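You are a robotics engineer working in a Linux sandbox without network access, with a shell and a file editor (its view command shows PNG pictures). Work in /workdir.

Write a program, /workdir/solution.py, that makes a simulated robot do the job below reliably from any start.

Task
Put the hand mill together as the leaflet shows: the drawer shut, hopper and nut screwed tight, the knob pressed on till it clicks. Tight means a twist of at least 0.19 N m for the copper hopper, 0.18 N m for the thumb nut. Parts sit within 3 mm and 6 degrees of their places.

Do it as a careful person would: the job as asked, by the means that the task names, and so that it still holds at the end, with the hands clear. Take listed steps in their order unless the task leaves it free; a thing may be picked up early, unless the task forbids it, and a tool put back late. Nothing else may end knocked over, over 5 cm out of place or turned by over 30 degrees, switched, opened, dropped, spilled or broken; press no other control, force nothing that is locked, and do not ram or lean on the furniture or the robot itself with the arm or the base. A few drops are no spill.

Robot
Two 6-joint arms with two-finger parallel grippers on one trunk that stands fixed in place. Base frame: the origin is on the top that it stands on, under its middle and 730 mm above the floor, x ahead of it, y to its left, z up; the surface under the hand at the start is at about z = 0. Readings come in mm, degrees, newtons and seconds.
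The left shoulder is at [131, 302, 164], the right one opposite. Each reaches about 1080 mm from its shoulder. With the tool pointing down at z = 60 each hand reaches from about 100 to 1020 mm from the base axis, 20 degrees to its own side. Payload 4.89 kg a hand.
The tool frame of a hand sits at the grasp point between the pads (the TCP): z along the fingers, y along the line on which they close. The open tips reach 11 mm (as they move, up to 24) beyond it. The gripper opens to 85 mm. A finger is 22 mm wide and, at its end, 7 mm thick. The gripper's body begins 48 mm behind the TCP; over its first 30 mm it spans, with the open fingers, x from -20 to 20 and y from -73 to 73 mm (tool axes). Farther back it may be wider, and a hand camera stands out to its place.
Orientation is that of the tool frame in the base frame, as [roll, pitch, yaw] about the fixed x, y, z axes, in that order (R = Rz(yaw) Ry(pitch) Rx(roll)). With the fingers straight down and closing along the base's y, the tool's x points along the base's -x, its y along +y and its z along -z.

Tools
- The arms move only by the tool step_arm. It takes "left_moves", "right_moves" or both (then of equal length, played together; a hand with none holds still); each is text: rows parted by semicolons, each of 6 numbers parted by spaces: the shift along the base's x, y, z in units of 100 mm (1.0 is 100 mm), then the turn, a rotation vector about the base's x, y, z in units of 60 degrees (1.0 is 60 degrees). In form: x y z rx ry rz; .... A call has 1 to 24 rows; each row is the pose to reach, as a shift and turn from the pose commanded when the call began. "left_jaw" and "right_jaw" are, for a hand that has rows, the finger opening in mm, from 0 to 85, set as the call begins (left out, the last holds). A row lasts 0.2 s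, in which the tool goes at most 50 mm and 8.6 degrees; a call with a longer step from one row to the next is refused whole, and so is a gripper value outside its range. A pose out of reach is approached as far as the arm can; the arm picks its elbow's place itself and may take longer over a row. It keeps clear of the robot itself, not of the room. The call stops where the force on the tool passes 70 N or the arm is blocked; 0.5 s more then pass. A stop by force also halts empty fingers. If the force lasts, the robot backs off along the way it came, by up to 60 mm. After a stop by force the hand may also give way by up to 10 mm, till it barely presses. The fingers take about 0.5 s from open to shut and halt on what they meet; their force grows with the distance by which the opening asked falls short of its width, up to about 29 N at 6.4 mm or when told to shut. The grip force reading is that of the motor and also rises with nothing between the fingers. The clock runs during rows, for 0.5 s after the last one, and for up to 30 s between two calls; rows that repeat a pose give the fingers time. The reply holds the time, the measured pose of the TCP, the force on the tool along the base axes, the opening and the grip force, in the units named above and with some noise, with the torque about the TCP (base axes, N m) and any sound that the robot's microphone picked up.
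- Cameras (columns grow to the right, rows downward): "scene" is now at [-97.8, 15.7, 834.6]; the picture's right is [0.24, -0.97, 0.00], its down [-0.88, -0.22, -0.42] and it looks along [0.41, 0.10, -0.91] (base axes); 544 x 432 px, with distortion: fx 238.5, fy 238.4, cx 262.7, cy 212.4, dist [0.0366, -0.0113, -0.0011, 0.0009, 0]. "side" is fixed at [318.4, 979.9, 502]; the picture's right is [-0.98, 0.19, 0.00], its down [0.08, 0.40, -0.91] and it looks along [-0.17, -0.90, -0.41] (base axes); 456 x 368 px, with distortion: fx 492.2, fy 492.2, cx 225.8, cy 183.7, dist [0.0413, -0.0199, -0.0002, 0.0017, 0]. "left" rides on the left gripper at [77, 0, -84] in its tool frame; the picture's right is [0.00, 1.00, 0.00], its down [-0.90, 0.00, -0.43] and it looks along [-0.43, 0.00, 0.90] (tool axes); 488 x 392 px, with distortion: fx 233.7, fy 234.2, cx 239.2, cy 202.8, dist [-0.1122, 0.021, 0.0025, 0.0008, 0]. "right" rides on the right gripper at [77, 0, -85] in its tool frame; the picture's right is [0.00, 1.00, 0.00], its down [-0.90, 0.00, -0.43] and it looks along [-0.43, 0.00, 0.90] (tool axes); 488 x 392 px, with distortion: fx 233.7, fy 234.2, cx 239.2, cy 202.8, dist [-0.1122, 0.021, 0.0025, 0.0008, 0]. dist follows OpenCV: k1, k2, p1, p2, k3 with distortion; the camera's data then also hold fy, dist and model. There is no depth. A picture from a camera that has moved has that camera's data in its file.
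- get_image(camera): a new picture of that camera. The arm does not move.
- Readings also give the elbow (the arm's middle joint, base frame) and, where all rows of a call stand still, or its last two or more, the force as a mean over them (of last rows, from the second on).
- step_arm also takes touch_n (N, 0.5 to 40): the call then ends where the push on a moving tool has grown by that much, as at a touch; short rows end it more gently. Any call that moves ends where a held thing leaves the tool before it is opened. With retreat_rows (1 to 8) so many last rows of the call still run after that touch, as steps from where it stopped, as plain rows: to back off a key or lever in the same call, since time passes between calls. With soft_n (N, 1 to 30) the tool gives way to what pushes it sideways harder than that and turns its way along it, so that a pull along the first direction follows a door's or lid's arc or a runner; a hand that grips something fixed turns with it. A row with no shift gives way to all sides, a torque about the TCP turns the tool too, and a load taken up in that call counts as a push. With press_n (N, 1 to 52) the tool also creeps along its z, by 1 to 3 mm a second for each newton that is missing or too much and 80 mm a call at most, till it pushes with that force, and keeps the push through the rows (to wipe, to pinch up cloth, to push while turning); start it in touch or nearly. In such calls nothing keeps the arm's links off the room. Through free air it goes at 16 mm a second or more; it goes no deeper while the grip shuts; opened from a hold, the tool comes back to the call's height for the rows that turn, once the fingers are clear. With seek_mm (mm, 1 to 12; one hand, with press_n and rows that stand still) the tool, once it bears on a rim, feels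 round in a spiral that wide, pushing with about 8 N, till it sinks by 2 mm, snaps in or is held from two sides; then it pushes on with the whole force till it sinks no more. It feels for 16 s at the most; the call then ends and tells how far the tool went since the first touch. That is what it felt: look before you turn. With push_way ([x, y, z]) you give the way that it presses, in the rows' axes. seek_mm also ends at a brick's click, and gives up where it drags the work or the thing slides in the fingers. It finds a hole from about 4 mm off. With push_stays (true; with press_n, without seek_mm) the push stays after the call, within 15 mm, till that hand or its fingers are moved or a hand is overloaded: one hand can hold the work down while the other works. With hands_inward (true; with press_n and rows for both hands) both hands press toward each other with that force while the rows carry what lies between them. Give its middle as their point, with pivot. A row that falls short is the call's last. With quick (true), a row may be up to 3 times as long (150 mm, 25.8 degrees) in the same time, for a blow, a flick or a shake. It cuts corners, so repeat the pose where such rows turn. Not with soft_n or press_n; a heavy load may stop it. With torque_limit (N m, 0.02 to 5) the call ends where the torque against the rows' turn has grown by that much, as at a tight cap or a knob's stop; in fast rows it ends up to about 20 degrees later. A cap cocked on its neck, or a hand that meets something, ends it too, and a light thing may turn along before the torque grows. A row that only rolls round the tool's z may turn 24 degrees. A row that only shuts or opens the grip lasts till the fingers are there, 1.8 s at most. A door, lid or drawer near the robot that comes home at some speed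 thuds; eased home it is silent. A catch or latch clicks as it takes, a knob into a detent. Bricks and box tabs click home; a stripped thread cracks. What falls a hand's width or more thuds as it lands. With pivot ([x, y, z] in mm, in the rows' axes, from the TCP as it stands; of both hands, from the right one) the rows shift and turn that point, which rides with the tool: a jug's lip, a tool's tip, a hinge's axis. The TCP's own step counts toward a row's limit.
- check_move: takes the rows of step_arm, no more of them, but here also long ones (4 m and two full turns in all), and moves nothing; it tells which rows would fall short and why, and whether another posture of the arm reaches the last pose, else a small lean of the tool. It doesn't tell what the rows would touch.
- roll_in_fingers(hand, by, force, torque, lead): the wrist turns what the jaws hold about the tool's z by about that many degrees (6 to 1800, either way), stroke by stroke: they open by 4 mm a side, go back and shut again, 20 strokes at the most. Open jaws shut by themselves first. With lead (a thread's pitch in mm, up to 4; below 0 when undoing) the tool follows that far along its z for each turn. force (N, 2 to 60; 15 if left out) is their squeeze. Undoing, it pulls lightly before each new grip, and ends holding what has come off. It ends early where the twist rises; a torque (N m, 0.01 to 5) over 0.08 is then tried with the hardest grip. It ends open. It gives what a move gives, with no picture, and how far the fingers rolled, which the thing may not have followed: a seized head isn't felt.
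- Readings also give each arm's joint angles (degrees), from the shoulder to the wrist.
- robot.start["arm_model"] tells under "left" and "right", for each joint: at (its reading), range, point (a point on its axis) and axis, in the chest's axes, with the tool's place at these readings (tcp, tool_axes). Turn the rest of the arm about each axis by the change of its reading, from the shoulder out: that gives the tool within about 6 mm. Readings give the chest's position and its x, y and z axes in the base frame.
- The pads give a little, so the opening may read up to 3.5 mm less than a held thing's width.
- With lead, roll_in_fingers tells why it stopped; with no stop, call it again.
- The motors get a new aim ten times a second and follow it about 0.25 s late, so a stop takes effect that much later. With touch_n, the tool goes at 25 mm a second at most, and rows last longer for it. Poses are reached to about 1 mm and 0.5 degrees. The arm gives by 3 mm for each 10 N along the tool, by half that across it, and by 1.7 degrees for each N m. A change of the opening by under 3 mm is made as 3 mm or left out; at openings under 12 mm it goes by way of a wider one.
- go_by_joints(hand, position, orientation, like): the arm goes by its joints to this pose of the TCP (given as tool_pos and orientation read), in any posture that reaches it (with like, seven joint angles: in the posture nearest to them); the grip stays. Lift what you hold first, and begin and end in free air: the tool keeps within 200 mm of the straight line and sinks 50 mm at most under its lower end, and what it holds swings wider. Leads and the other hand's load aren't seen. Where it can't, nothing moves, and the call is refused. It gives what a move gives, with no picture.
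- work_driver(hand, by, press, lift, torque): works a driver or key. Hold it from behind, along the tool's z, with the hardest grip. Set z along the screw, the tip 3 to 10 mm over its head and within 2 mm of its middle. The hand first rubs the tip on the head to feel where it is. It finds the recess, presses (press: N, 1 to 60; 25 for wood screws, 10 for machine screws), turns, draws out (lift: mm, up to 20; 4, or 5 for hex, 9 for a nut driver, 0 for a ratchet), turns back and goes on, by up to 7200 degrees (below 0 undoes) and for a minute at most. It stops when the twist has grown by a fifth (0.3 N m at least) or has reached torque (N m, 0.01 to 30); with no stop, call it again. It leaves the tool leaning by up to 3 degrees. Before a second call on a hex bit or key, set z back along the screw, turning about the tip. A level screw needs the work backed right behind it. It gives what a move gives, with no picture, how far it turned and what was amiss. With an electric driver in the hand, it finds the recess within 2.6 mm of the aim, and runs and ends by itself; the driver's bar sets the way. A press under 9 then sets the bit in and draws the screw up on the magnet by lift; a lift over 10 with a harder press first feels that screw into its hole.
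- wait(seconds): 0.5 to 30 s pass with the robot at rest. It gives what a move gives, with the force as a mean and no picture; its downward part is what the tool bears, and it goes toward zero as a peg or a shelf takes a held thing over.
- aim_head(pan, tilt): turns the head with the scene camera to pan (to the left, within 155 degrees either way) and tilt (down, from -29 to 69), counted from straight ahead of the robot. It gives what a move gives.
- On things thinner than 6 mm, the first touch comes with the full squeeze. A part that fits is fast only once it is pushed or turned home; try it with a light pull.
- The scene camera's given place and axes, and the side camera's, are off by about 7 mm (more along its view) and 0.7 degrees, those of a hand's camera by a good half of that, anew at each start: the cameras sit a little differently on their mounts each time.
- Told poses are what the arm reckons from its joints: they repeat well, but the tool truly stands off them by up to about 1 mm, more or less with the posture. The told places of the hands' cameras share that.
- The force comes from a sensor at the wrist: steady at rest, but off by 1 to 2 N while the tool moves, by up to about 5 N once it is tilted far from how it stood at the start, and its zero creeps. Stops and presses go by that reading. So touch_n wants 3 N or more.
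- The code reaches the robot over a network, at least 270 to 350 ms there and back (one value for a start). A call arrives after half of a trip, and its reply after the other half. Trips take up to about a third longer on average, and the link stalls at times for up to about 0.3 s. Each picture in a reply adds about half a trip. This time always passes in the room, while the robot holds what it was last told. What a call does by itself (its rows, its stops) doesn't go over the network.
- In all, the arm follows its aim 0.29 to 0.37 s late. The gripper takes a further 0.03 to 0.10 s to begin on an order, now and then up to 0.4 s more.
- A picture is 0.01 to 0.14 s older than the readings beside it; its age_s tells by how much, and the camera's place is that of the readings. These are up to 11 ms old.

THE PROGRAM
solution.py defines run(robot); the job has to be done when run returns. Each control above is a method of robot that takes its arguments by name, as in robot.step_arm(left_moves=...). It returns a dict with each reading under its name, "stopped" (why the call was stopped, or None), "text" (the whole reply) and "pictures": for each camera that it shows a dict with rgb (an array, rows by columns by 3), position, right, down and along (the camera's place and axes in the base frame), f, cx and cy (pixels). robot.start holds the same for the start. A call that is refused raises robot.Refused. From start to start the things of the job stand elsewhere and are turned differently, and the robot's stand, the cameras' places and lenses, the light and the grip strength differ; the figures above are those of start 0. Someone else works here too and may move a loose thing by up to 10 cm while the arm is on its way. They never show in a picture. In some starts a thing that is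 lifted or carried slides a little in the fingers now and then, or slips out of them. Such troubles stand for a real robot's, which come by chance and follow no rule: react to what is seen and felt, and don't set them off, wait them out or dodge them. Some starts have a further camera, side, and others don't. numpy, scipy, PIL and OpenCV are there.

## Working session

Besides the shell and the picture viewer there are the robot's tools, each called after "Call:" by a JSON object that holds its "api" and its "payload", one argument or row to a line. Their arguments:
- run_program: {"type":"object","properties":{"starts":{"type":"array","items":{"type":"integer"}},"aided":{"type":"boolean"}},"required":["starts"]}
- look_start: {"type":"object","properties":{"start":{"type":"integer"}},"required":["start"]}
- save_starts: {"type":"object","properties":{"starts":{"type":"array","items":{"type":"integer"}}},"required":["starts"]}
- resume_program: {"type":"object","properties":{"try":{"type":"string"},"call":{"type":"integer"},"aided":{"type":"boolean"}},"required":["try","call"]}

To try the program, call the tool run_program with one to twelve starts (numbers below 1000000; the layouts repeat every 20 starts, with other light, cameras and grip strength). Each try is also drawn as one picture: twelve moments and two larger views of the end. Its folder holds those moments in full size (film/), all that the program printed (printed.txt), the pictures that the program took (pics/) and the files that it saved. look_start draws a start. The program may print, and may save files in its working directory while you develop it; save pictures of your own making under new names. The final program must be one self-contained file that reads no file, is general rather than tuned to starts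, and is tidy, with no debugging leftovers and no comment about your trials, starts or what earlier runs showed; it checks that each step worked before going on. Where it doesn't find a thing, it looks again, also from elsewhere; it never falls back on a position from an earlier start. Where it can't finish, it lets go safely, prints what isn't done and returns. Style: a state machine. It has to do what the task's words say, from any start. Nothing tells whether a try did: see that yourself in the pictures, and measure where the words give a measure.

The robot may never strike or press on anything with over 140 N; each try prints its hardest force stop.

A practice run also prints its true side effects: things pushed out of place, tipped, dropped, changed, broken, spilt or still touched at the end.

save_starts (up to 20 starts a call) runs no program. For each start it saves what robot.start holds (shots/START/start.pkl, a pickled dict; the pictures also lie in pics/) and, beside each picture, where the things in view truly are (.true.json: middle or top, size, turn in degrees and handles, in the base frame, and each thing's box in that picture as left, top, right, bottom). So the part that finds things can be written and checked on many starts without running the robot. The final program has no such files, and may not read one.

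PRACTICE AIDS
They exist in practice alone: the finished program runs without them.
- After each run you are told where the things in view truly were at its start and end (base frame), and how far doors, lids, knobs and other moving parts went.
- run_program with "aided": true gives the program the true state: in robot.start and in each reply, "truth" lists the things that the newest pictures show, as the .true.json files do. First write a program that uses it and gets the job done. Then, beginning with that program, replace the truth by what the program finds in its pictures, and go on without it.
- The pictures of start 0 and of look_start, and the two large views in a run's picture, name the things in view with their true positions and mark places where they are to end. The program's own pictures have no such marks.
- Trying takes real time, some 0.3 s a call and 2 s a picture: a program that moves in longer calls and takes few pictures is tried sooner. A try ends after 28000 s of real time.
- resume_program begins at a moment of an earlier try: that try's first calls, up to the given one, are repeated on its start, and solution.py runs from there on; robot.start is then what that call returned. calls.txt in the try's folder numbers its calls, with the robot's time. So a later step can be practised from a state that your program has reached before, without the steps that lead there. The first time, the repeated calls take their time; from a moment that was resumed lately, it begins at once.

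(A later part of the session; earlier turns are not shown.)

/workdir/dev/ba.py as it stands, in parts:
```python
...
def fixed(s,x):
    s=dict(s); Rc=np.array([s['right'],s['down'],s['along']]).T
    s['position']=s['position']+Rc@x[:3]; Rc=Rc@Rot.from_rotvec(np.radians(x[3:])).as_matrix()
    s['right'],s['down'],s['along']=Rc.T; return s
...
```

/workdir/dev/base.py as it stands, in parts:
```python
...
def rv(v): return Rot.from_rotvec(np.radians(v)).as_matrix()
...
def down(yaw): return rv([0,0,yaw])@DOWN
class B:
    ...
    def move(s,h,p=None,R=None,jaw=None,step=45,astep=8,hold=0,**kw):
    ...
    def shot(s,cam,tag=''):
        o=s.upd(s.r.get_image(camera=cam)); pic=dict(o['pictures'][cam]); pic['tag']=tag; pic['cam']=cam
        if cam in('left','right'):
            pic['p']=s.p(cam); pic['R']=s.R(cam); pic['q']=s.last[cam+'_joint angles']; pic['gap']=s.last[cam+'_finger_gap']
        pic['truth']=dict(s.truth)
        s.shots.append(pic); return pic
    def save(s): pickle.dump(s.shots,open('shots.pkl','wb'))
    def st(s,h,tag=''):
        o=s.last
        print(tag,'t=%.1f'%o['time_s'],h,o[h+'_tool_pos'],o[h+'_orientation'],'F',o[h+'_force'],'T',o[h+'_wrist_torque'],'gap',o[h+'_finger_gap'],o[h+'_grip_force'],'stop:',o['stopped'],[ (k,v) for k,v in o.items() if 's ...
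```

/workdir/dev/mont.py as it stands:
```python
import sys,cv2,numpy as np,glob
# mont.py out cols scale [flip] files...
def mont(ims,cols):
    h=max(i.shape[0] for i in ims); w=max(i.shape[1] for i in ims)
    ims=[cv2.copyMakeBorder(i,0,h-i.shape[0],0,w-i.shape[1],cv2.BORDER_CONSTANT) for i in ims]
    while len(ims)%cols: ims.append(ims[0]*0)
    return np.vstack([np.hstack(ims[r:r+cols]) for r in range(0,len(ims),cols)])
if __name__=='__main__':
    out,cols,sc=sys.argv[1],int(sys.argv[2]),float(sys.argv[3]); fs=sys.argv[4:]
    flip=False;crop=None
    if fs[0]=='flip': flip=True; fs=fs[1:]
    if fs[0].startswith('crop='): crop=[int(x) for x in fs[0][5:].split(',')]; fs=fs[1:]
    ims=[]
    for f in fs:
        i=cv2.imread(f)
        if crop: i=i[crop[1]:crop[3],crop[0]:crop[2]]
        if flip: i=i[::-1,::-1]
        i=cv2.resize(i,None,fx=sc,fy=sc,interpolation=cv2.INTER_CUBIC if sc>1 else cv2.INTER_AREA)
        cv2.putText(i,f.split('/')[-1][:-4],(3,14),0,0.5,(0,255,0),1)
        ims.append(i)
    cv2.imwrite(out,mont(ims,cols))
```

View /workdir/pics/a.png

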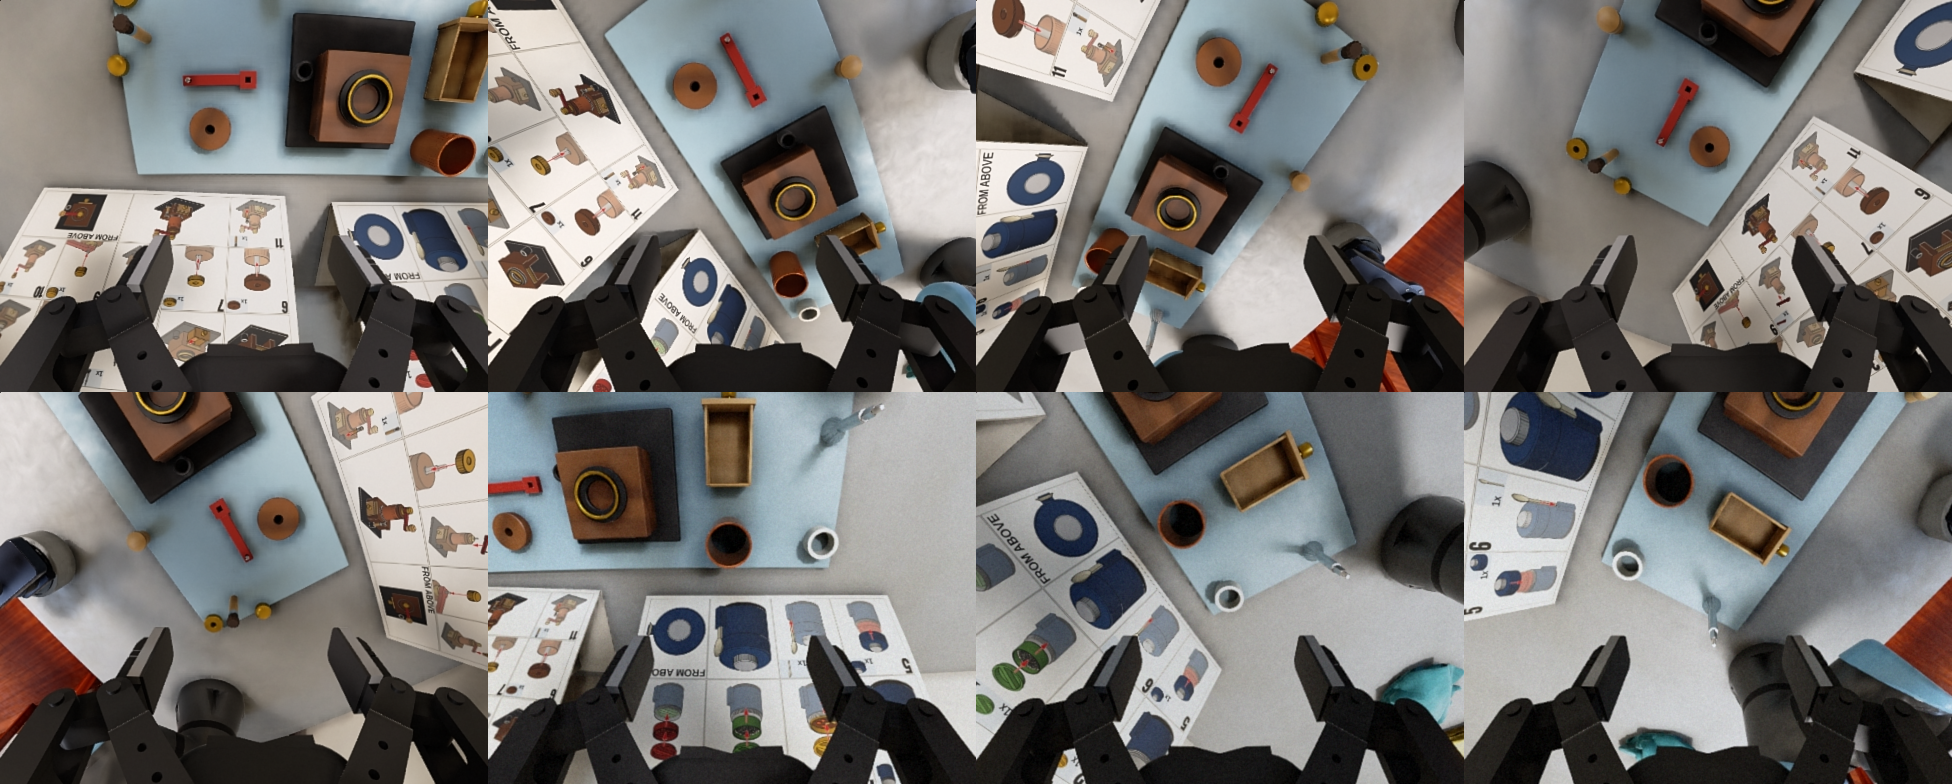

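```bash
mkdir -p /workdir/src; cd /workdir; cat > src/10_geometry.py <<'E'
import itertools

import cv2
import numpy as np
from scipy import ndimage
from scipy.spatial.transform import Rotation

# ======================================================================================
# Geometry. Lengths are in mm, angles in degrees, poses are 4 x 4 matrices.
# ======================================================================================

X, Y, Z = np.eye(3)


def unit(v):
    v = np.asarray(v, float)
    return v / np.maximum(np.linalg.norm(v, axis=-1, keepdims=True), 1e-12)


def norm(v):
    return float(np.linalg.norm(v))


def shift(x, y=None, z=None):
    """A pure translation, from a vector or from three numbers."""
    T = np.eye(4)
    T[:3, 3] = x if y is None else (x, y, z)
    return T


def turn(vector):
    """A pure rotation, from a rotation vector."""
    T = np.eye(4)
    T[:3, :3] = cv2.Rodrigues(np.radians(np.asarray(vector, float)))[0]
    return T


def turn_about(point, vector):
    return shift(point) @ turn(vector) @ shift(-np.asarray(point, float))


def turn_vector(T):
    return np.degrees(Rotation.from_matrix(T[:3, :3]).as_rotvec())


def frame(origin, z, x):
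    """The pose with this z axis whose x axis lies nearest to x."""
    z = unit(z)
    y = np.cross(z, x)
    y = unit(y if norm(y) > 1e-6 else np.cross(z, np.roll(z, 1) + 0.1))
    T = shift(origin)
    T[:3, :3] = np.column_stack([np.cross(y, z), y, z])
    return T


def inverse(T):
    out = np.eye(4)
    out[:3, :3] = T[:3, :3].T
    out[:3, 3] = -T[:3, :3].T @ T[:3, 3]
    return out


def carry(T, points):
    return np.asarray(points, float) @ T[:3, :3].T + T[:3, 3]


def place_of(T):
    return T[:3, 3].copy()


def heading(degrees):
    return np.array([np.cos(np.radians(degrees)), np.sin(np.radians(degrees)), 0.0])


def bearing(v):
    return float(np.degrees(np.arctan2(v[1], v[0])))


def angle_between(a, b):
    return float(np.degrees(np.arccos(np.clip(unit(a) @ unit(b), -1, 1))))


def wrapped(angle, period=360.0):
    return (angle + period / 2) % period - period / 2


def blend(A, B, share):
    """The pose that lies this share of the way from A to B."""
    T = turn(turn_vector(B @ inverse(A)) * share) @ A
    T[:3, 3] = A[:3, 3] + (B[:3, 3] - A[:3, 3]) * share
    return T
E
cat > src/20_shapes.py <<'E'
# ======================================================================================
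# Solids. Each gives its edges as seen from an eye, meets rays and tells distances.
# ======================================================================================

class Solid:
    """Base of the primitives: `at` is its pose in the model, `stuff` its material."""

    def __init__(self, stuff, at):
        self.stuff = stuff
        self.at = np.eye(4) if at is None else at
        self.back = inverse(self.at)

    def edges(self, eye, spacing):
        """Points, tangents, outward directions and 'is an outline' of the edges facing the eye."""
        eye = carry(self.back, eye)
        points, tangents, first, second = self.creases(spacing)
        sight = unit(eye - points)
        a, b = (sight * first).sum(1), (sight * second).sum(1)
        keep = np.maximum(a, b) > 0.02
        found = [(points[keep], tangents[keep], unit(first + second)[keep], np.minimum(a, b)[keep] < 0.02)]
        points, tangents, outward, outline = map(np.concatenate, zip(*found, *self.limbs(eye, spacing)))
        R = self.at[:3, :3]
        return carry(self.at, points), tangents @ R.T, outward @ R.T, outline

    def limbs(self, eye, spacing):
        return []

    def depth(self, eye, rays):
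        """How far each ray goes before it meets the solid; infinite where it misses."""
        with np.errstate(divide='ignore', invalid='ignore'):
            return self.own_depth(carry(self.back, eye), rays @ self.at[:3, :3])

    def gap(self, points):
        """Distance of points from the surface, negative inside."""
        return self.own_gap(carry(self.back, points))


class Box(Solid):
    def __init__(self, stuff, xs, ys, zs, at=None):
        super().__init__(stuff, at)
        self.low, self.high = np.array([xs, ys, zs], float).T
        self.cache = {}

    def creases(self, spacing):
        if spacing not in self.cache:
            rows, ends, axes = [], (self.low, self.high), np.eye(3)
            for k, i, j in itertools.product(range(3), (0, 1), (0, 1)):
                a, b = (k + 1) % 3, (k + 2) % 3
                length = self.high[k] - self.low[k]
                n = max(1, round(length / spacing))
                start = axes[a] * ends[i][a] + axes[b] * ends[j][b] + axes[k] * self.low[k]
                points = start + np.outer((np.arange(n) + 0.5) / n * length, axes[k])
                rows.append([points] + [np.tile(v, (n, 1)) for v in
                                        (axes[k], axes[a] * (2 * i - 1), axes[b] * (2 * j - 1))])
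            self.cache[spacing] = [np.concatenate(column) for column in zip(*rows)]
        return self.cache[spacing]

    def own_depth(self, eye, rays):
        a, b = (self.low - eye) / rays, (self.high - eye) / rays
        enter, leave = np.minimum(a, b).max(1), np.maximum(a, b).min(1)
        return np.where((enter <= leave) & (enter > 0), enter, np.inf)

    def own_gap(self, points):
        out = np.maximum(self.low - points, points - self.high)
        return np.linalg.norm(np.maximum(out, 0), axis=-1) + np.minimum(out.max(-1), 0)


class Lathe(Solid):
    """A solid of revolution about z. Its closed profile of (r, z) runs anticlockwise."""

    def __init__(self, stuff, profile, at=None):
        super().__init__(stuff, at)
        self.a = np.array(profile, float)
        self.d = np.roll(self.a, -1, 0) - self.a
        self.normal = unit(self.d[:, ::-1] * (1, -1))
        self.real = (self.a[:, 0] > 0) | (self.d[:, 0] != 0)
        self.cache = {}

    def creases(self, spacing):
        if spacing not in self.cache:
            rows = []
            for (r, z), after, before in zip(self.a, self.normal, np.roll(self.normal, 1, 0)):
                if r > 0:
                    n = max(8, round(2 * np.pi * r / spacing))
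                    phi = (np.arange(n) + 0.5) * 2 * np.pi / n
                    out = np.column_stack([np.cos(phi), np.sin(phi), np.zeros(n)])
                    rows.append([out * r + Z * z, np.cross(Z, out),
                                 out * before[0] + Z * before[1], out * after[0] + Z * after[1]])
            self.cache[spacing] = [np.concatenate(column) for column in zip(*rows)]
        return self.cache[spacing]

    def limbs(self, eye, spacing):
        reach, phi, found = np.hypot(eye[0], eye[1]) + 1e-9, bearing(eye), []
        for (r, z), (dr, dz), (nr, nz) in zip(self.a, self.d, self.normal):
            cosine = (r * nr - (eye[2] - z) * nz) / (reach * nr) if nr > 0.01 else 1
            if abs(cosine) < 1:
                n = max(1, round(np.hypot(dr, dz) / spacing))
                s = (np.arange(n)[:, None] + 0.5) / n
                for side in (-1, 1):
                    out = heading(phi + side * np.degrees(np.arccos(cosine)))
                    found.append((out * (r + s * dr) + Z * (z + s * dz), np.tile(unit(out * dr + Z * dz), (n, 1)),
                                  np.tile(out * nr + Z * nz, (n, 1)), np.ones(n, bool)))
        return found

    def own_depth(self, eye, rays):
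        (r, z), (dr, dz) = self.a[self.real].T, self.d[self.real].T
        flat, up = dz == 0, rays[:, 2:]
        aa, ab, bb = (rays[:, :2] ** 2).sum(1)[:, None], rays[:, :2] @ eye[:2, None], eye[:2] @ eye[:2]
        t = (z[flat] - eye[2]) / up
        s = (np.sqrt(aa * t * t + 2 * ab * t + bb) - r[flat]) / dr[flat]
        hits = [np.where((s >= 0) & (s <= 1) & (t > 0), t, np.inf)]
        r, z, dr, dz = r[~flat], z[~flat], dr[~flat], dz[~flat]
        c, m = r + dr / dz * (eye[2] - z), dr / dz * up
        A, B = aa - m * m, ab - c * m
        root = np.sqrt(B * B - A * (bb - c * c))
        for t in ((-B - root) / A, (-B + root) / A):
            s = (eye[2] + t * up - z) / dz
            hits.append(np.where((s >= 0) & (s <= 1) & (t > 0), t, np.inf))
        return np.hstack(hits).min(1)

    def own_gap(self, points):
        a, d = self.a[self.real], self.d[self.real]
        r, z = np.hypot(points[..., :1], points[..., 1:2]) - a[:, 0], points[..., 2:] - a[:, 1]
        s = np.clip((r * d[:, 0] + z * d[:, 1]) / (d ** 2).sum(1), 0, 1)
        distance = np.hypot(r - s * d[:, 0], z - s * d[:, 1]).min(-1)
        crossed = ((z < 0) != (z < d[:, 1])) & ((r * d[:, 1] - z * d[:, 0]) * d[:, 1] < 0)
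        return np.where(crossed.sum(-1) % 2 == 1, -distance, distance)


def rod(stuff, radius, z0, z1, at=None):
    return Lathe(stuff, [(0, z0), (radius, z0), (radius, z1), (0, z1)], at)


def tube(stuff, inner, outer, z0, z1, at=None):
    return Lathe(stuff, [(inner, z0), (outer, z0), (outer, z1), (inner, z1)], at)


class Model:
    """A rigid thing made of solids."""

    def __init__(self, *solids):
        self.solids = solids
        self.stuffs = np.array([s.stuff for s in solids] + [BACKDROP])
        self.hull = np.concatenate([carry(s.at, s.creases(3)[0]) for s in solids])
        self.low, self.high = self.hull.min(0), self.hull.max(0)
        self.middle = (self.low + self.high) / 2
        self.radius = np.linalg.norm(self.hull - self.middle, axis=1).max()

    def cast(self, eye, rays):
        """Depth of each ray, and the number of the solid that it meets (-1 for none)."""
        depths = np.array([s.depth(eye, rays) for s in self.solids])
        nearest = depths.min(0)
        return nearest, np.where(np.isfinite(nearest), depths.argmin(0), -1)

    def gap(self, points):
        return np.min([s.gap(points) for s in self.solids], axis=0)

    def contour(self, eye, spacing):
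        """Visible edge points with tangents, outward directions, weights and both sides' stuffs."""
        points, tangents, outward, outline = map(np.concatenate, zip(*(s.edges(eye, spacing) for s in self.solids)))
        sight = points - eye
        distance = np.linalg.norm(sight, axis=1)
        across = unit(np.cross(sight, tangents))
        across *= np.where((across * outward).sum(1) < 0, -1, 1)[:, None]
        (inner, own), (outer, behind) = (self.cast(eye, unit(sight + side * 0.25 * across)) for side in (-1, 1))
        seen = (own >= 0) & (inner > distance - 3.5) & (outer > distance - 1.5)
        step = outer > inner + 2.5
        kept = seen & np.where(outline, step | (self.stuffs[own] != self.stuffs[behind]).any(1), ~step)
        kept &= self.gap(points + 0.3 * outward) > 0.1
        inside, outside = self.stuffs[own], self.stuffs[behind]
        weight = np.where((inside != outside).any(1), 1.0, np.where(outline, 0.5, 0.2))
        return [a[kept] for a in (points, tangents, across, weight, inside, outside)]
E
cat > src/15_stuff.py <<'E'
# Materials, as (warmth, lightness). Warmth is (red - blue) / (red + blue).
BRASS, COPPER, RED, WALNUT, BEECH = (0.8, 0.5), (0.65, 0.3), (0.6, 0.3), (0.45, 0.3), (0.42, 0.5)
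BRISTLE, BLACK, CERAMIC, STEEL, PAPER = (0.2, 0.12), (0.0, 0.08), (0.0, 0.8), (0.0, 0.45), (0.0, 0.85)
BLUE, BACKDROP = (-0.15, 0.55), (-0.05, 0.5)
E
cat > src/40_vision.py <<'E'
# ======================================================================================
# Vision: models are laid over pictures and moved until their edges meet the pictures'.
# ======================================================================================

class View:
    """A picture with its camera. `mount` is a correction that all pictures of a camera share."""

    def __init__(self, picture, mount, hidden=None):
        self.rgb = cv2.GaussianBlur(np.float32(picture['rgb']), (0, 0), 0.5)
        self.height, self.width = self.rgb.shape[:2]
        self.focal = np.array([picture['f'], picture.get('fy', picture['f'])])
        self.centre = np.array([picture['cx'], picture['cy']])
        self.lens = np.array(picture.get('dist', np.zeros(5)), float)
        self.told = frame(picture['position'], picture['along'], picture['right'])
        self.mount = mount
        self.hidden = np.zeros((self.height, self.width), bool) if hidden is None else hidden

    @property
    def pose(self):
        return self.told @ self.mount

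    @property
    def eye(self):
        return place_of(self.pose)

    def pixels(self, local):
        """Pixels of points given in the camera's own frame."""
        k1, k2, p1, p2, k3 = self.lens
        depth = np.maximum(local[..., 2], 1e-3)
        x, y = np.clip(local[..., 0] / depth, -2, 2), np.clip(local[..., 1] / depth, -2, 2)
        r2 = x * x + y * y
        scale = 1 + r2 * (k1 + r2 * (k2 + r2 * k3))
        scale = np.where(r2 > 3.5, 10, scale)
        bent = np.stack([x * scale + 2 * p1 * x * y + p2 * (r2 + 2 * x * x),
                         y * scale + 2 * p2 * x * y + p1 * (r2 + 2 * y * y)], -1)
        return bent * self.focal + self.centre

    def project(self, points):
        return self.pixels(carry(inverse(self.pose), points))

    def rays(self, pixels):
        K = np.array([[self.focal[0], 0, self.centre[0]], [0, self.focal[1], self.centre[1]], [0, 0, 1]])
        flat = cv2.undistortPointsIter(np.float64(pixels).reshape(-1, 1, 2), K, self.lens, None, None, (3, 20, 1e-6))
        return unit(np.insert(flat.reshape(-1, 2), 2, 1, axis=1)) @ self.pose[:3, :3].T

    def on_level(self, pixels, z):
        """Where the pixels' rays meet the level z."""
        rays = self.rays(pixels)
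        return self.eye + rays * ((z - self.eye[2]) / np.minimum(rays[:, 2], -1e-3))[:, None]

    def shows(self, pixels, border=2):
        u, v = np.round(pixels[..., 0]).astype(int), np.round(pixels[..., 1]).astype(int)
        inside = (u >= border) & (v >= border) & (u < self.width - border) & (v < self.height - border)
        return inside & ~self.hidden[np.where(inside, v, 0), np.where(inside, u, 0)]

    def unblocked(self, points, blockers):
        """Which points the (model, pose) pairs in `blockers` leave in sight."""
        eye, free = self.eye, np.ones(len(points), bool)
        distance = np.linalg.norm(points - eye, axis=1)
        rays = (points - eye) / distance[:, None]
        for model, T in blockers:
            middle = carry(T, model.middle) - eye
            near = np.flatnonzero(middle @ middle - (rays @ middle) ** 2 < model.radius ** 2)
            if len(near):
                free[near] &= model.cast(carry(inverse(T), eye), rays[near] @ T[:3, :3])[0] > distance[near] - 1
        return free


def sample(image, pixels):
    pixels = np.float32(pixels)
    return cv2.remap(image, pixels[..., 0], pixels[..., 1], cv2.INTER_LINEAR, borderMode=cv2.BORDER_REPLICATE)


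def warmth_of(rgb):
    return (rgb[..., 0] - rgb[..., 2]) / (rgb[..., 0] + rgb[..., 2] + 16)


class Trace:
    """The visible edges of a model at a pose in one view."""

    def __init__(self, view, model, T, blockers=()):
        self.view = view
        pixel = norm(carry(T, model.middle) - view.eye) / view.focal[0]
        spacing = float(np.sqrt(2) ** np.round(2 * np.log2(max(2.2 * pixel, model.radius / 30))))
        found = model.contour(carry(inverse(T), view.eye), spacing)
        points = carry(T, found[0])
        keep = view.shows(view.project(points)) & view.unblocked(points, blockers)
        self.points, self.tangents, self.across, self.weight, inside, outside = (a[keep] for a in found)
        self.contrast = inside - outside

    def strengths(self, T, reach):
        """Per edge point: its pixel, its outward normal, and the edge strength along that normal."""
        view, L = self.view, inverse(self.view.pose) @ T
        pixels = view.pixels(carry(L, self.points))
        along = unit(view.pixels(carry(L, self.points + 0.1 * self.tangents)) - pixels)
        normals = along[:, ::-1] * (1, -1)
        normals *= np.sign(((view.pixels(carry(L, self.points + 0.1 * self.across)) - pixels) * normals).sum(1))[:, None]
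        steps = np.arange(-reach - 1.0, reach + 1.1, 0.5)
        lines = pixels[:, None] + steps[:, None] * normals[:, None]
        rgb = sum(sample(view.rgb, lines + side * along[:, None]) for side in (-1, 0, 1)) / 3
        change = rgb[:, :-2] - rgb[:, 2:]
        level = rgb.mean((1, 2))[:, None] + 25
        light = change.mean(2) / level
        warm = warmth_of(rgb)
        warm = warm[:, :-2] - warm[:, 2:]
        green = (change[..., 1] - change[..., ::2].mean(2)) / level
        warmer, lighter = self.contrast[:, :1], self.contrast[:, 1:]
        plain = np.sqrt(light ** 2 + 4 * warm ** 2 + 4 * green ** 2)
        odd = ((abs(warmer) > 0.25) & (warm * warmer < 0)) | ((abs(lighter) > 0.27) & (light * lighter < 0)
                                                              & (abs(warmer) <= 0.25))
        tinted = np.where(abs(warmer) > 0.25, np.minimum(plain, 6 * abs(warm) + 0.15 * plain), plain)
        strength = np.where(odd, 0.1 * tinted, tinted) * view.shows(lines[:, 1:-1], 1)
        return pixels, normals, steps[1:-1], strength

    def matches(self, T, reach):
        """Per edge point: its normal, the picture's nearest good edge along it, and a weight."""
        pixels, normals, steps, strength = self.strengths(T, reach)
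        left, middle, right = strength[:, :-2], strength[:, 1:-1], strength[:, 2:]
        merit = middle / (middle + EDGE_HALF) * ((middle >= left) & (middle > right) & (left > 0) & (right > 0))
        rows = np.arange(len(pixels))
        best = (merit * np.exp(-0.5 * (steps[1:-1] / reach) ** 2)).argmax(1)
        a, b, c = left[rows, best], middle[rows, best], right[rows, best]
        offset = steps[1:-1][best] + 0.5 * np.clip(0.5 * (c - a) / np.maximum(2 * b - a - c, 1e-9), -0.5, 0.5)
        return pixels, normals, offset, merit[rows, best]


EDGE_HALF = 0.05  # the edge strength that counts as half an edge


def small_move(x):
    return shift(x[:3]) @ turn(x[3:])


def fit(model, T, views, reaches=(6, 4, 3, 2, 2), stiffness=None, blockers=(), mounts=()):
    """Move a model until its edges lie on the pictures' edges; returns the pose.

    `stiffness` (6 x 6) holds the pose near T: shifts of the model's middle, then turns, in base
    axes. The camera mounts listed in `mounts` are refined along with it, in place.
    """
    stiffness = np.eye(6) * 1e-3 if stiffness is None else stiffness
    start, size = T, 6 + 6 * len(mounts)
    for reach in reaches:
        traces = [t for t in (Trace(v, model, T, blockers) for v in views) if len(t.points) > 5]
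        for _ in range(2):
            found = [t.matches(T, reach) for t in traces]
            middle = carry(T, model.middle)
            blocks = [edge_rows(t, T, middle, m[1], mounts) for t, m in zip(traces, found)]
            if not blocks:
                return T
            J, wanted = np.vstack(blocks), np.concatenate([m[2] for m in found])
            trust = np.concatenate([m[3] ** 2 * t.weight for t, m in zip(traces, found)])
            prior, off = np.eye(size) * 0.02, np.zeros(size)
            prior[:6, :6] = stiffness
            off[:6] = np.r_[middle - carry(start, model.middle), turn_vector(T @ inverse(start))]
            x = np.zeros(size)
            for scale in (reach, reach / 2, reach / 4):
                w = trust / (1 + ((wanted - J @ x) / scale) ** 2) ** 2
                x = np.linalg.solve(J.T @ (J * w[:, None]) + prior, J.T @ (w * wanted) - prior @ off)
            T = shift(middle) @ small_move(x[:6]) @ shift(-middle) @ T
            for k, mount in enumerate(mounts):
                mount[:] = mount @ small_move(x[6 + 6 * k:12 + 6 * k])
    return T


def edge_rows(trace, T, middle, normals, mounts):
    """How far each edge point moves along its normal, in pixels, per unit of each unknown."""
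    view, camera = trace.view, trace.view.pose
    points = carry(T, trace.points)
    local = carry(inverse(camera), points)
    pixels = view.pixels(local)
    slope = np.column_stack([((view.pixels(local + 0.01 * e) - pixels) * normals).sum(1) * 100 for e in (X, Y, Z)])
    pull = slope @ camera[:3, :3].T
    columns = [pull, np.radians(np.cross(points - middle, pull))]
    for mount in mounts:
        columns.append(np.hstack([slope, np.radians(np.cross(local, slope))]) * -float(mount is view.mount))
    return np.hstack(columns)


def edge_score(model, T, views, blockers=()):
    """From 0 to 1: how much of the model's visible edges the pictures show where they should be."""
    got = total = 0.0
    for view in views:
        trace = Trace(view, model, T, blockers)
        if len(trace.points) > 5:
            _, _, offset, merit = trace.matches(T, 2)
            got += trace.weight @ (merit * np.exp(-0.5 * (offset / 0.8) ** 2))
            total += trace.weight.sum()
    return got / (total + 5)
E
cat > dev/load.py <<'E'
import glob,sys,pickle,time,json
sys.path.insert(0,'/workdir/dev')
from mont import mont
for _f in sorted(glob.glob('/workdir/src/*.py')):
    exec(compile(open(_f).read(),_f,'exec'))
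np.set_printoptions(precision=2,suppress=True,linewidth=160)
def overlay(view,items,c=None,rad=None,size=480,flip=True,blockers=()):
    img=np.uint8(np.clip(view.rgb[...,::-1],0,255))
    if c is None: c=carry(items[0][1],items[0][0].middle)
    if rad is None: rad=items[0][0].radius*1.15
    uv=view.project(np.array(c,float)); r=rad*view.focal[0]/norm(c-view.eye); s=size/(2*r)
    sg=-1 if flip else 1
    M=np.array([[sg*s,0,size/2-sg*s*uv[0]],[0,sg*s,size/2-sg*s*uv[1]]])
    out=cv2.warpAffine(img,M,(size,size),flags=cv2.INTER_CUBIC)
    for m,T in items:
        t=Trace(view,m,T,blockers)
        for p,w in zip(view.project(carry(T,t.points))@M[:,:2].T+M[:,2],t.weight):
            cv2.circle(out,tuple(np.int32(np.round(p*8))),9,(0,255,0) if w>0.9 else (255,255,0) if w>0.4 else (255,0,255),-1,cv2.LINE_AA,3)
    return out
def true_pose(t,model):
    return shift(t['centre'])@turn(Z*t['yaw'])@shift(-model.middle)
E
cat > dev/shapefit.py <<'E'
from load import *
from scipy.spatial import cKDTree
from scipy.optimize import least_squares
def crude_hidden():
    m=np.zeros((392,488),np.uint8)
    for sg in (1,-1):
        P=np.array([[-250,290],[-135,285],[-95,225],[-60,225],[-60,290],[-90,330],[-70,338],[0,338],[0,400],[-250,400]])
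        cv2.fillPoly(m,[np.int32(P*(sg,1)+(240,0))],1)
    return m>0
def shapefit(build,par,free,T,views,mounts=(),rounds=(4,3,2,2),stiff=None):
    par=dict(par)
    for reach in rounds:
        m=build(**par); T=fit(m,T,views,(reach,),mounts=mounts,stiffness=stiff)
        obs=[]
        for v in views:
            t=Trace(v,m,T)
            if len(t.points)<6: continue
            px,n,off,mer=t.matches(T,reach); obs.append((v,px+n*off[:,None],n,mer*np.sqrt(t.weight),carry(T,t.points)))
        def res(x):
            mm=build(**{**par,**dict(zip(free,x[3:]))}); TT=shift(x[:3]*[1,1,0])@T; out=[]
            for v,q,n,w,P0 in obs:
                P,Tg,_,_=map(np.concatenate,zip(*(s.edges(carry(inverse(TT),v.eye),0.5) for s in mm.solids)))
                P=carry(TT,P); Tg=Tg@TT[:3,:3].T; i=cKDTree(P).query(P0)[1]; Pn=P[i]+Tg[i]*((P0-P[i])*Tg[i]).sum(1)[:,None]
                out.append(((v.project(Pn)-q)*n).sum(1)*w)
            return np.concatenate(out+[0.3*(x[3:]-x0[3:])])
        x0=np.r_[0,0,0,[par[k] for k in free]]
        def jac(x):
            r=res(x); return np.array([(res(x+0.05*e)-r)/0.05 for e in np.eye(len(x))]).T
        r=least_squares(res,x0,jac,loss='soft_l1',f_scale=0.4,max_nfev=3)
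        par.update(zip(free,r.x[3:])); T=shift(r.x[:3]*[1,1,0])@T
    m=build(**par)
    print({k:round(float(par[k]),2) for k in free},'score %.2f'%edge_score(m,T,views),place_of(T),turn_vector(T))
    return par,T,m
E
cat > dev/t1.py <<'E'
from shapefit import *
S=pickle.load(open('/workdir/runs/003_start9/shots.pkl','rb'))
mounts={'left':np.eye(4),'right':np.eye(4)}
H=crude_hidden()
def build(px0=-70,px1=90,py0=-100,py1=70,pz=8,bx=48,by0=-48,by1=48,bz=60,r1=32,r2=26,r3=23,z1=66,sx=66,sy=-25,sr=11,sz=26):
    return Model(Box(BLACK,(px0,px1),(py0,py1),(0,pz)),Box(WALNUT,(-bx,bx),(by0,by1),(pz,bz)),tube(BLACK,17,r1,bz,z1),tube(BRASS,r3,r2,z1,76),tube(BLACK,sr-4,sr,pz,sz,shift(sx,sy,0)))
V=[View(s,mounts[s['cam']],H) for s in S if s['tag']=='hand mill stand']
m=build()
T=shift(315,60,12)@turn(-90*Z)
cv2.imwrite('/workdir/pics/a.png',mont([overlay(v,[(m,T)]) for v in V],4))
E
cd dev; python3 t1.py
```

```text
(no output)
```

View /workdir/pics/a.png

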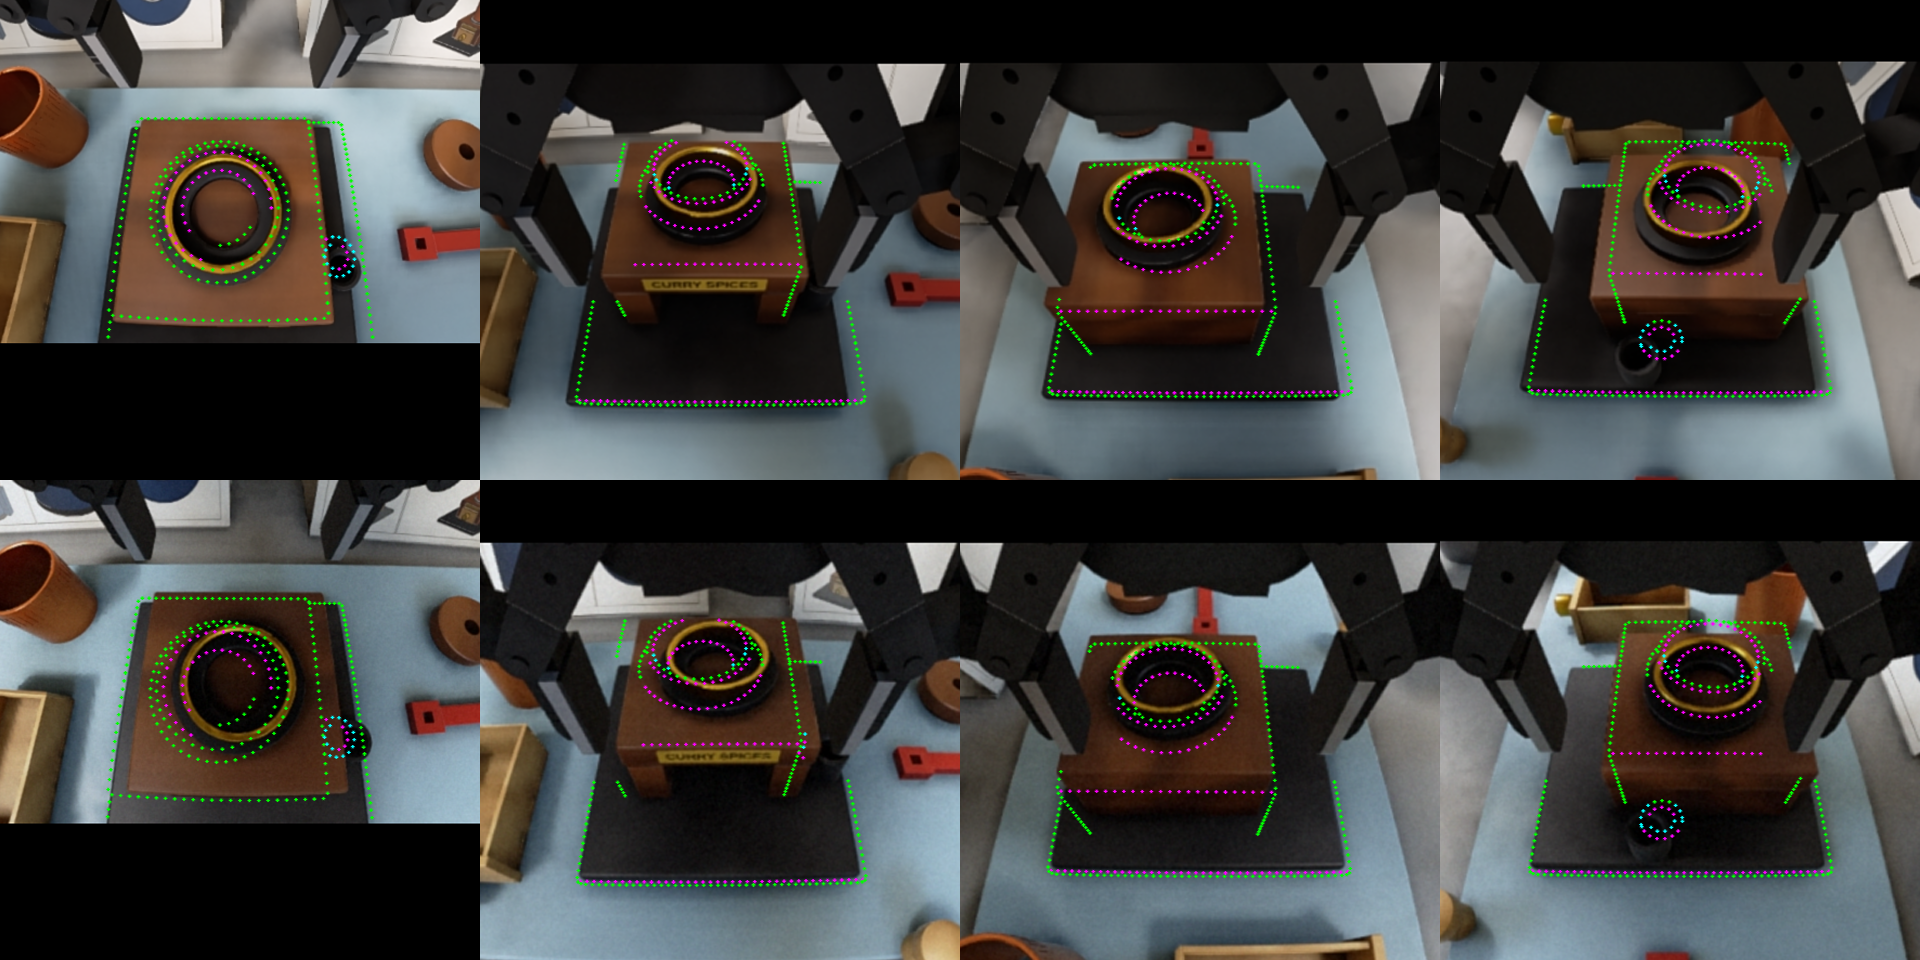

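```bash
cd /workdir; cat >> dev/base.py <<'E'
def tilted(yaw,tilt,roll=0): # tilt>0: camera side up
    return down(yaw)@rv([0,tilt,0])@rv([roll,0,0])
def lookp(target,R,dist,off=0):
    a=np.radians(25.3+off); d=np.array([-np.sin(a),0,np.cos(a)])
    return np.array(target,float)-R@(np.array([77,0,-84.5])+dist*d)
E
cat dev/base.py > solution.py; cat >> solution.py <<'E'
def run(robot):
    b=B(robot)
    print(tilted(0,30)@[77,0,-84])
    b.move('left',[330,520,300])
    c=np.array([315,50,60.])
    for h in ('right','left'):
        sg=1 if h=='right' else -1
        for yaw,tilt,roll,dist in ((0,0,0,200),(0,30,0,190),(0,-25,0,220),(45,-25,0,220),(90,-25,0,220),(135,-20,0,230),(90,30,0,200),(0,20,25,200),(0,20,-25,200),(-45,-25,0,220),(-90,0,0,200)):
            R=tilted(sg*yaw,tilt,roll); p=lookp(c,R,dist,-5)
            b.move(h,[*b.p(h)[:2],200]); b.move(h,[*p[:2],200],R); b.move(h,p,R); b.shot(h,'stand'); b.st(h)
        b.move(h,[*b.p(h)[:2],200])
        R=tilted(sg*10,-35); p=lookp([270,50,35],R,150,5)
        b.move(h,[*p[:2],200],R); b.move(h,p,R); b.shot(h,'stand'); b.st(h)
        b.move(h,[*b.p(h)[:2],280]); b.move(h,[330,-420 if h=='right' else 520,300],down(0))
    # left gripper seen by right camera
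    b.move('left',[350,150,330],down(0))
    for yaw in (0,90):
      for gap in (85,45,0):
        b.move('left',[350,150,330],down(yaw),jaw=gap,hold=4); b.st('left')
        R=tilted(90,-64.7); p=lookp([350,150,390],R,260,-10)
        b.move('right',p,R); pic=b.shot('right','grip'); pic['op']=b.p('left'); pic['oR']=b.R('left'); pic['ogap']=gap; b.st('right')
        b.shot('left','self')
    b.save()
E
```

```text
(no output)
```

Call:
{"api": "run_program", "payload": {
  "starts": [9]
}}

```text
start 9: the program ran to its end; ended at 176 s after 126 calls; force stops 1, the hardest at 85 N; side effects: none; picture: runs/004_start9/film.png
truly, at the start (base frame, mm): hand mill stand middle [300.0, 50.0, 50.0], turned -90.0 degrees; spice drawer middle [252.0, 200.0, 30.0], turned -90.0 degrees; cone spindle middle [238.0, 336.0, 67.0], turned -23.0 degrees; grinding ring middle [385.0, 334.0, 24.0], turned 123.0 degrees; hopper lid middle [359.0, -137.0, 21.0], turned -24.0 degrees; setting collar middle [187.0, -239.0, 17.0], turned -16.0 degrees; mill crank middle [295.0, -123.0, 23.0], turned -90.0 degrees; mill brush middle [240.0, -218.0, 51.0], turned -90.0 degrees; copper hopper middle [380.0, 200.0, 42.0], turned -90.0 degrees; thumb nut middle [272.0, -259.0, 21.0], turned 142.0 degrees; crank knob middle [173.0, -61.0, 28.0], turned -4.0 degrees; lunch jar leaflet middle [577.0, 270.0, 133.0], turned -90.0 degrees; hand mill leaflet middle [557.0, -235.0, 133.0], turned -92.0 degrees; blue board middle [300.0, 50.0, 6.0], turned -90.0 degrees
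truly, at the end (base frame, mm): hand mill stand middle [300.0, 50.0, 50.0], turned -90.0 degrees; spice drawer middle [252.0, 200.0, 30.0], turned -90.0 degrees; cone spindle middle [238.0, 336.0, 67.0], turned -23.0 degrees; grinding ring middle [385.0, 334.0, 24.0], turned 123.0 degrees; hopper lid middle [359.0, -137.0, 21.0], turned -24.0 degrees; setting collar middle [187.0, -239.0, 17.0], turned -16.0 degrees; mill crank middle [295.0, -123.0, 23.0], turned -90.0 degrees; mill brush middle [240.0, -218.0, 51.0], turned -90.0 degrees; copper hopper middle [380.0, 200.0, 42.0], turned -90.0 degrees; thumb nut middle [272.0, -259.0, 21.0], turned 142.0 degrees; crank knob middle [173.0, -61.0, 28.0], turned -4.0 degrees; blue board middle [300.0, 50.0, 6.0], turned -90.0 degrees; lunch jar leaflet middle [577.0, 270.0, 133.0], turned -90.0 degrees
8.7 left [315.0, 100.8, 170.9] [179.9, 25.0, 89.9] F [-1.7, 0.8, 0.4] T [-0.07, -0.19, 0.11] gap 85.1 0.0 stop: None []
 t=103.5 left [349.0, 83.6, 182.5] [-179.8, 20.0, 45.2] F [-0.2, 0.3, 0.1] T [-0.03, -0.03, 0.02] gap 85.1 0.1 stop: None []
 t=109.3 left [315.3, -7.7, 144.5] [-179.7, -30.2, 90.0] F [1.1, 0.4, 0.9] T [-0.1, 0.09, 0.11] gap 85.1 0.1 stop: None []
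 t=116.0 left [353.8, 93.8, 144.9] [-154.8, -20.0, 179.7] F [-1.7, 0.0, -0.4] T [-0.03, -0.19, 0.11] gap 85.1 0.1 stop: None []
 t=121.4 left [353.6, 6.4, 144.2] [154.6, -20.2, -179.9] F [1.4, 0.4, 1.1] T [-0.11, 0.09, 0.12] gap 85.1 0.0 stop: None []
 t=127.1 left [279.0, 13.5, 170.4] [179.8, 25.2, -135.1] F [1.0, 1.0, 0.6] T [-0.17, 0.1, 0.05] gap 85.1 0.0 stop: None []
 t=132.1 left [315.2, 57.2, 162.7] [179.8, 0.0, -89.9] F [0.1, 0.6, 0.5] T [-0.07, 0.0, 0.03] gap 85.1 0.2 stop: None []
 t=139.2 left [244.5, 54.9, 75.9] [179.0, 35.3, 169.8] F [-4.8, 5.8, 12.1] T [0.31, -0.24, 0.22] gap 86.0 2.0 stop: None []
 t=149.3 left [351.0, 150.5, 329.8] [-179.3, -0.1, 179.7] F [-0.6, 0.5, -0.1] T [-0.07, -0.1, 0.01] gap 85.1 0.1 stop: None []
 t=153.1 right [349.5, 3.6, 469.0] [-179.3, 64.3, -89.5] F [-2.2, -1.6, 0.7] T [0.05, -0.24, -0.24] gap 85.1 0.0 stop: None []
 t=156.0 left [349.8, 150.1, 330.1] [180.0, 0.3, -179.8] F [-0.5, 0.1, 0.2] T [0.01, -0.1, 0.0] gap 45.3 0.0 stop: None []
 t=157.1 right [351.0, 3.2, 468.4] [179.3, 64.9, -90.3] F [-2.8, -1.9, 0.7] T [0.05, -0.25, -0.32] gap 85.1 0.0 stop: None []
 t=159.9 left [349.9, 150.1, 329.9] [-179.9, -0.2, 179.7] F [0.0, 0.6, -0.1] T [-0.07, -0.03, 0.0] gap 0.0 32.1 stop: None []
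 t=161.0 right [350.1, 3.1, 469.3] [179.4, 64.8, -90.9] F [-2.4, -1.5, 0.8] T [0.02, -0.24, -0.26] gap 85.1 0.2 stop: None []
 t=166.1 left [349.9, 149.4, 330.5] [179.9, -0.2, -90.0] F [-0.5, 0.8, 0.3] T [-0.11, -0.09, 0.01] gap 85.1 0.1 stop: None []
 t=167.2 right [349.8, 3.2, 468.4] [-179.1, 64.4, -88.9] F [-3.0, -1.7, -0.1] T [0.15, -0.28, -0.31] gap 85.1 0.0 stop: None []
 t=170.2 left [349.9, 150.5, 329.1] [179.9, 0.3, -89.9] F [0.3, 0.6, -0.2] T [-0.08, 0.01, 0.03] gap 45.3 0.0 stop: None []
 t=171.3 right [349.7, 3.2, 468.6] [179.4, 64.8, -90.8] F [-2.5, -1.8, 0.9] T [0.04, -0.23, -0.26] gap 85.1 0.0 stop: None []
 t=174.2 left [349.9, 149.6, 330.3] [-180.0, -0.3, -89.9] F [0.0, 0.7, -0.1] T [-0.09, -0.03, 0.0] gap 0.0 31.7 stop: None []
 t=175.3 right [349.6, 3.9, 468.8] [-179.3, 64.9, -89.1] F [-2.6, -1.5, 0.7] T [0.04, -0.24, -0.29] gap 85.1 0.1 stop: None []
```

```bash
cd /workdir/dev; grep STOP -A1 ../runs/004_start9/printed.txt; cat > t2.py <<'E'
from shapefit import *
S=pickle.load(open('/workdir/runs/004_start9/shots.pkl','rb'))
cv2.imwrite('/workdir/pics/a.png',mont([s['rgb'][::-1,::-1,::-1] for s in S if s['tag']=='stand'][:12],4))
cv2.imwrite('/workdir/pics/b.png',mont([cv2.resize(s['rgb'][::-1,::-1,::-1],None,fx=1.3,fy=1.3) for s in S if s['tag']=='grip']+[cv2.resize(s['rgb'][:,:,::-1],None,fx=1.3,fy=1.3) for s in S if s['tag']=='self'][:3],3))
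E
python3 t2.py
```

```text
STOP stopped in row 3 (right hand): the force on the tool passed its limit at 85 N (the readings are from after the stop); the commanded pose is now the measured one
 t=67.5 right [246.0, 44.8, 78.5] [-179.3, 35.2, -169.8] F [-1.9, -0.1, 3.1] T [-0.06, -0.16, -0.02] gap 85.6 1.1 stop: stopped in row 3 (right hand): the force on the tool passed its limit at 85 N (the readings are from after the stop); the commanded pose is now the measured one []
```

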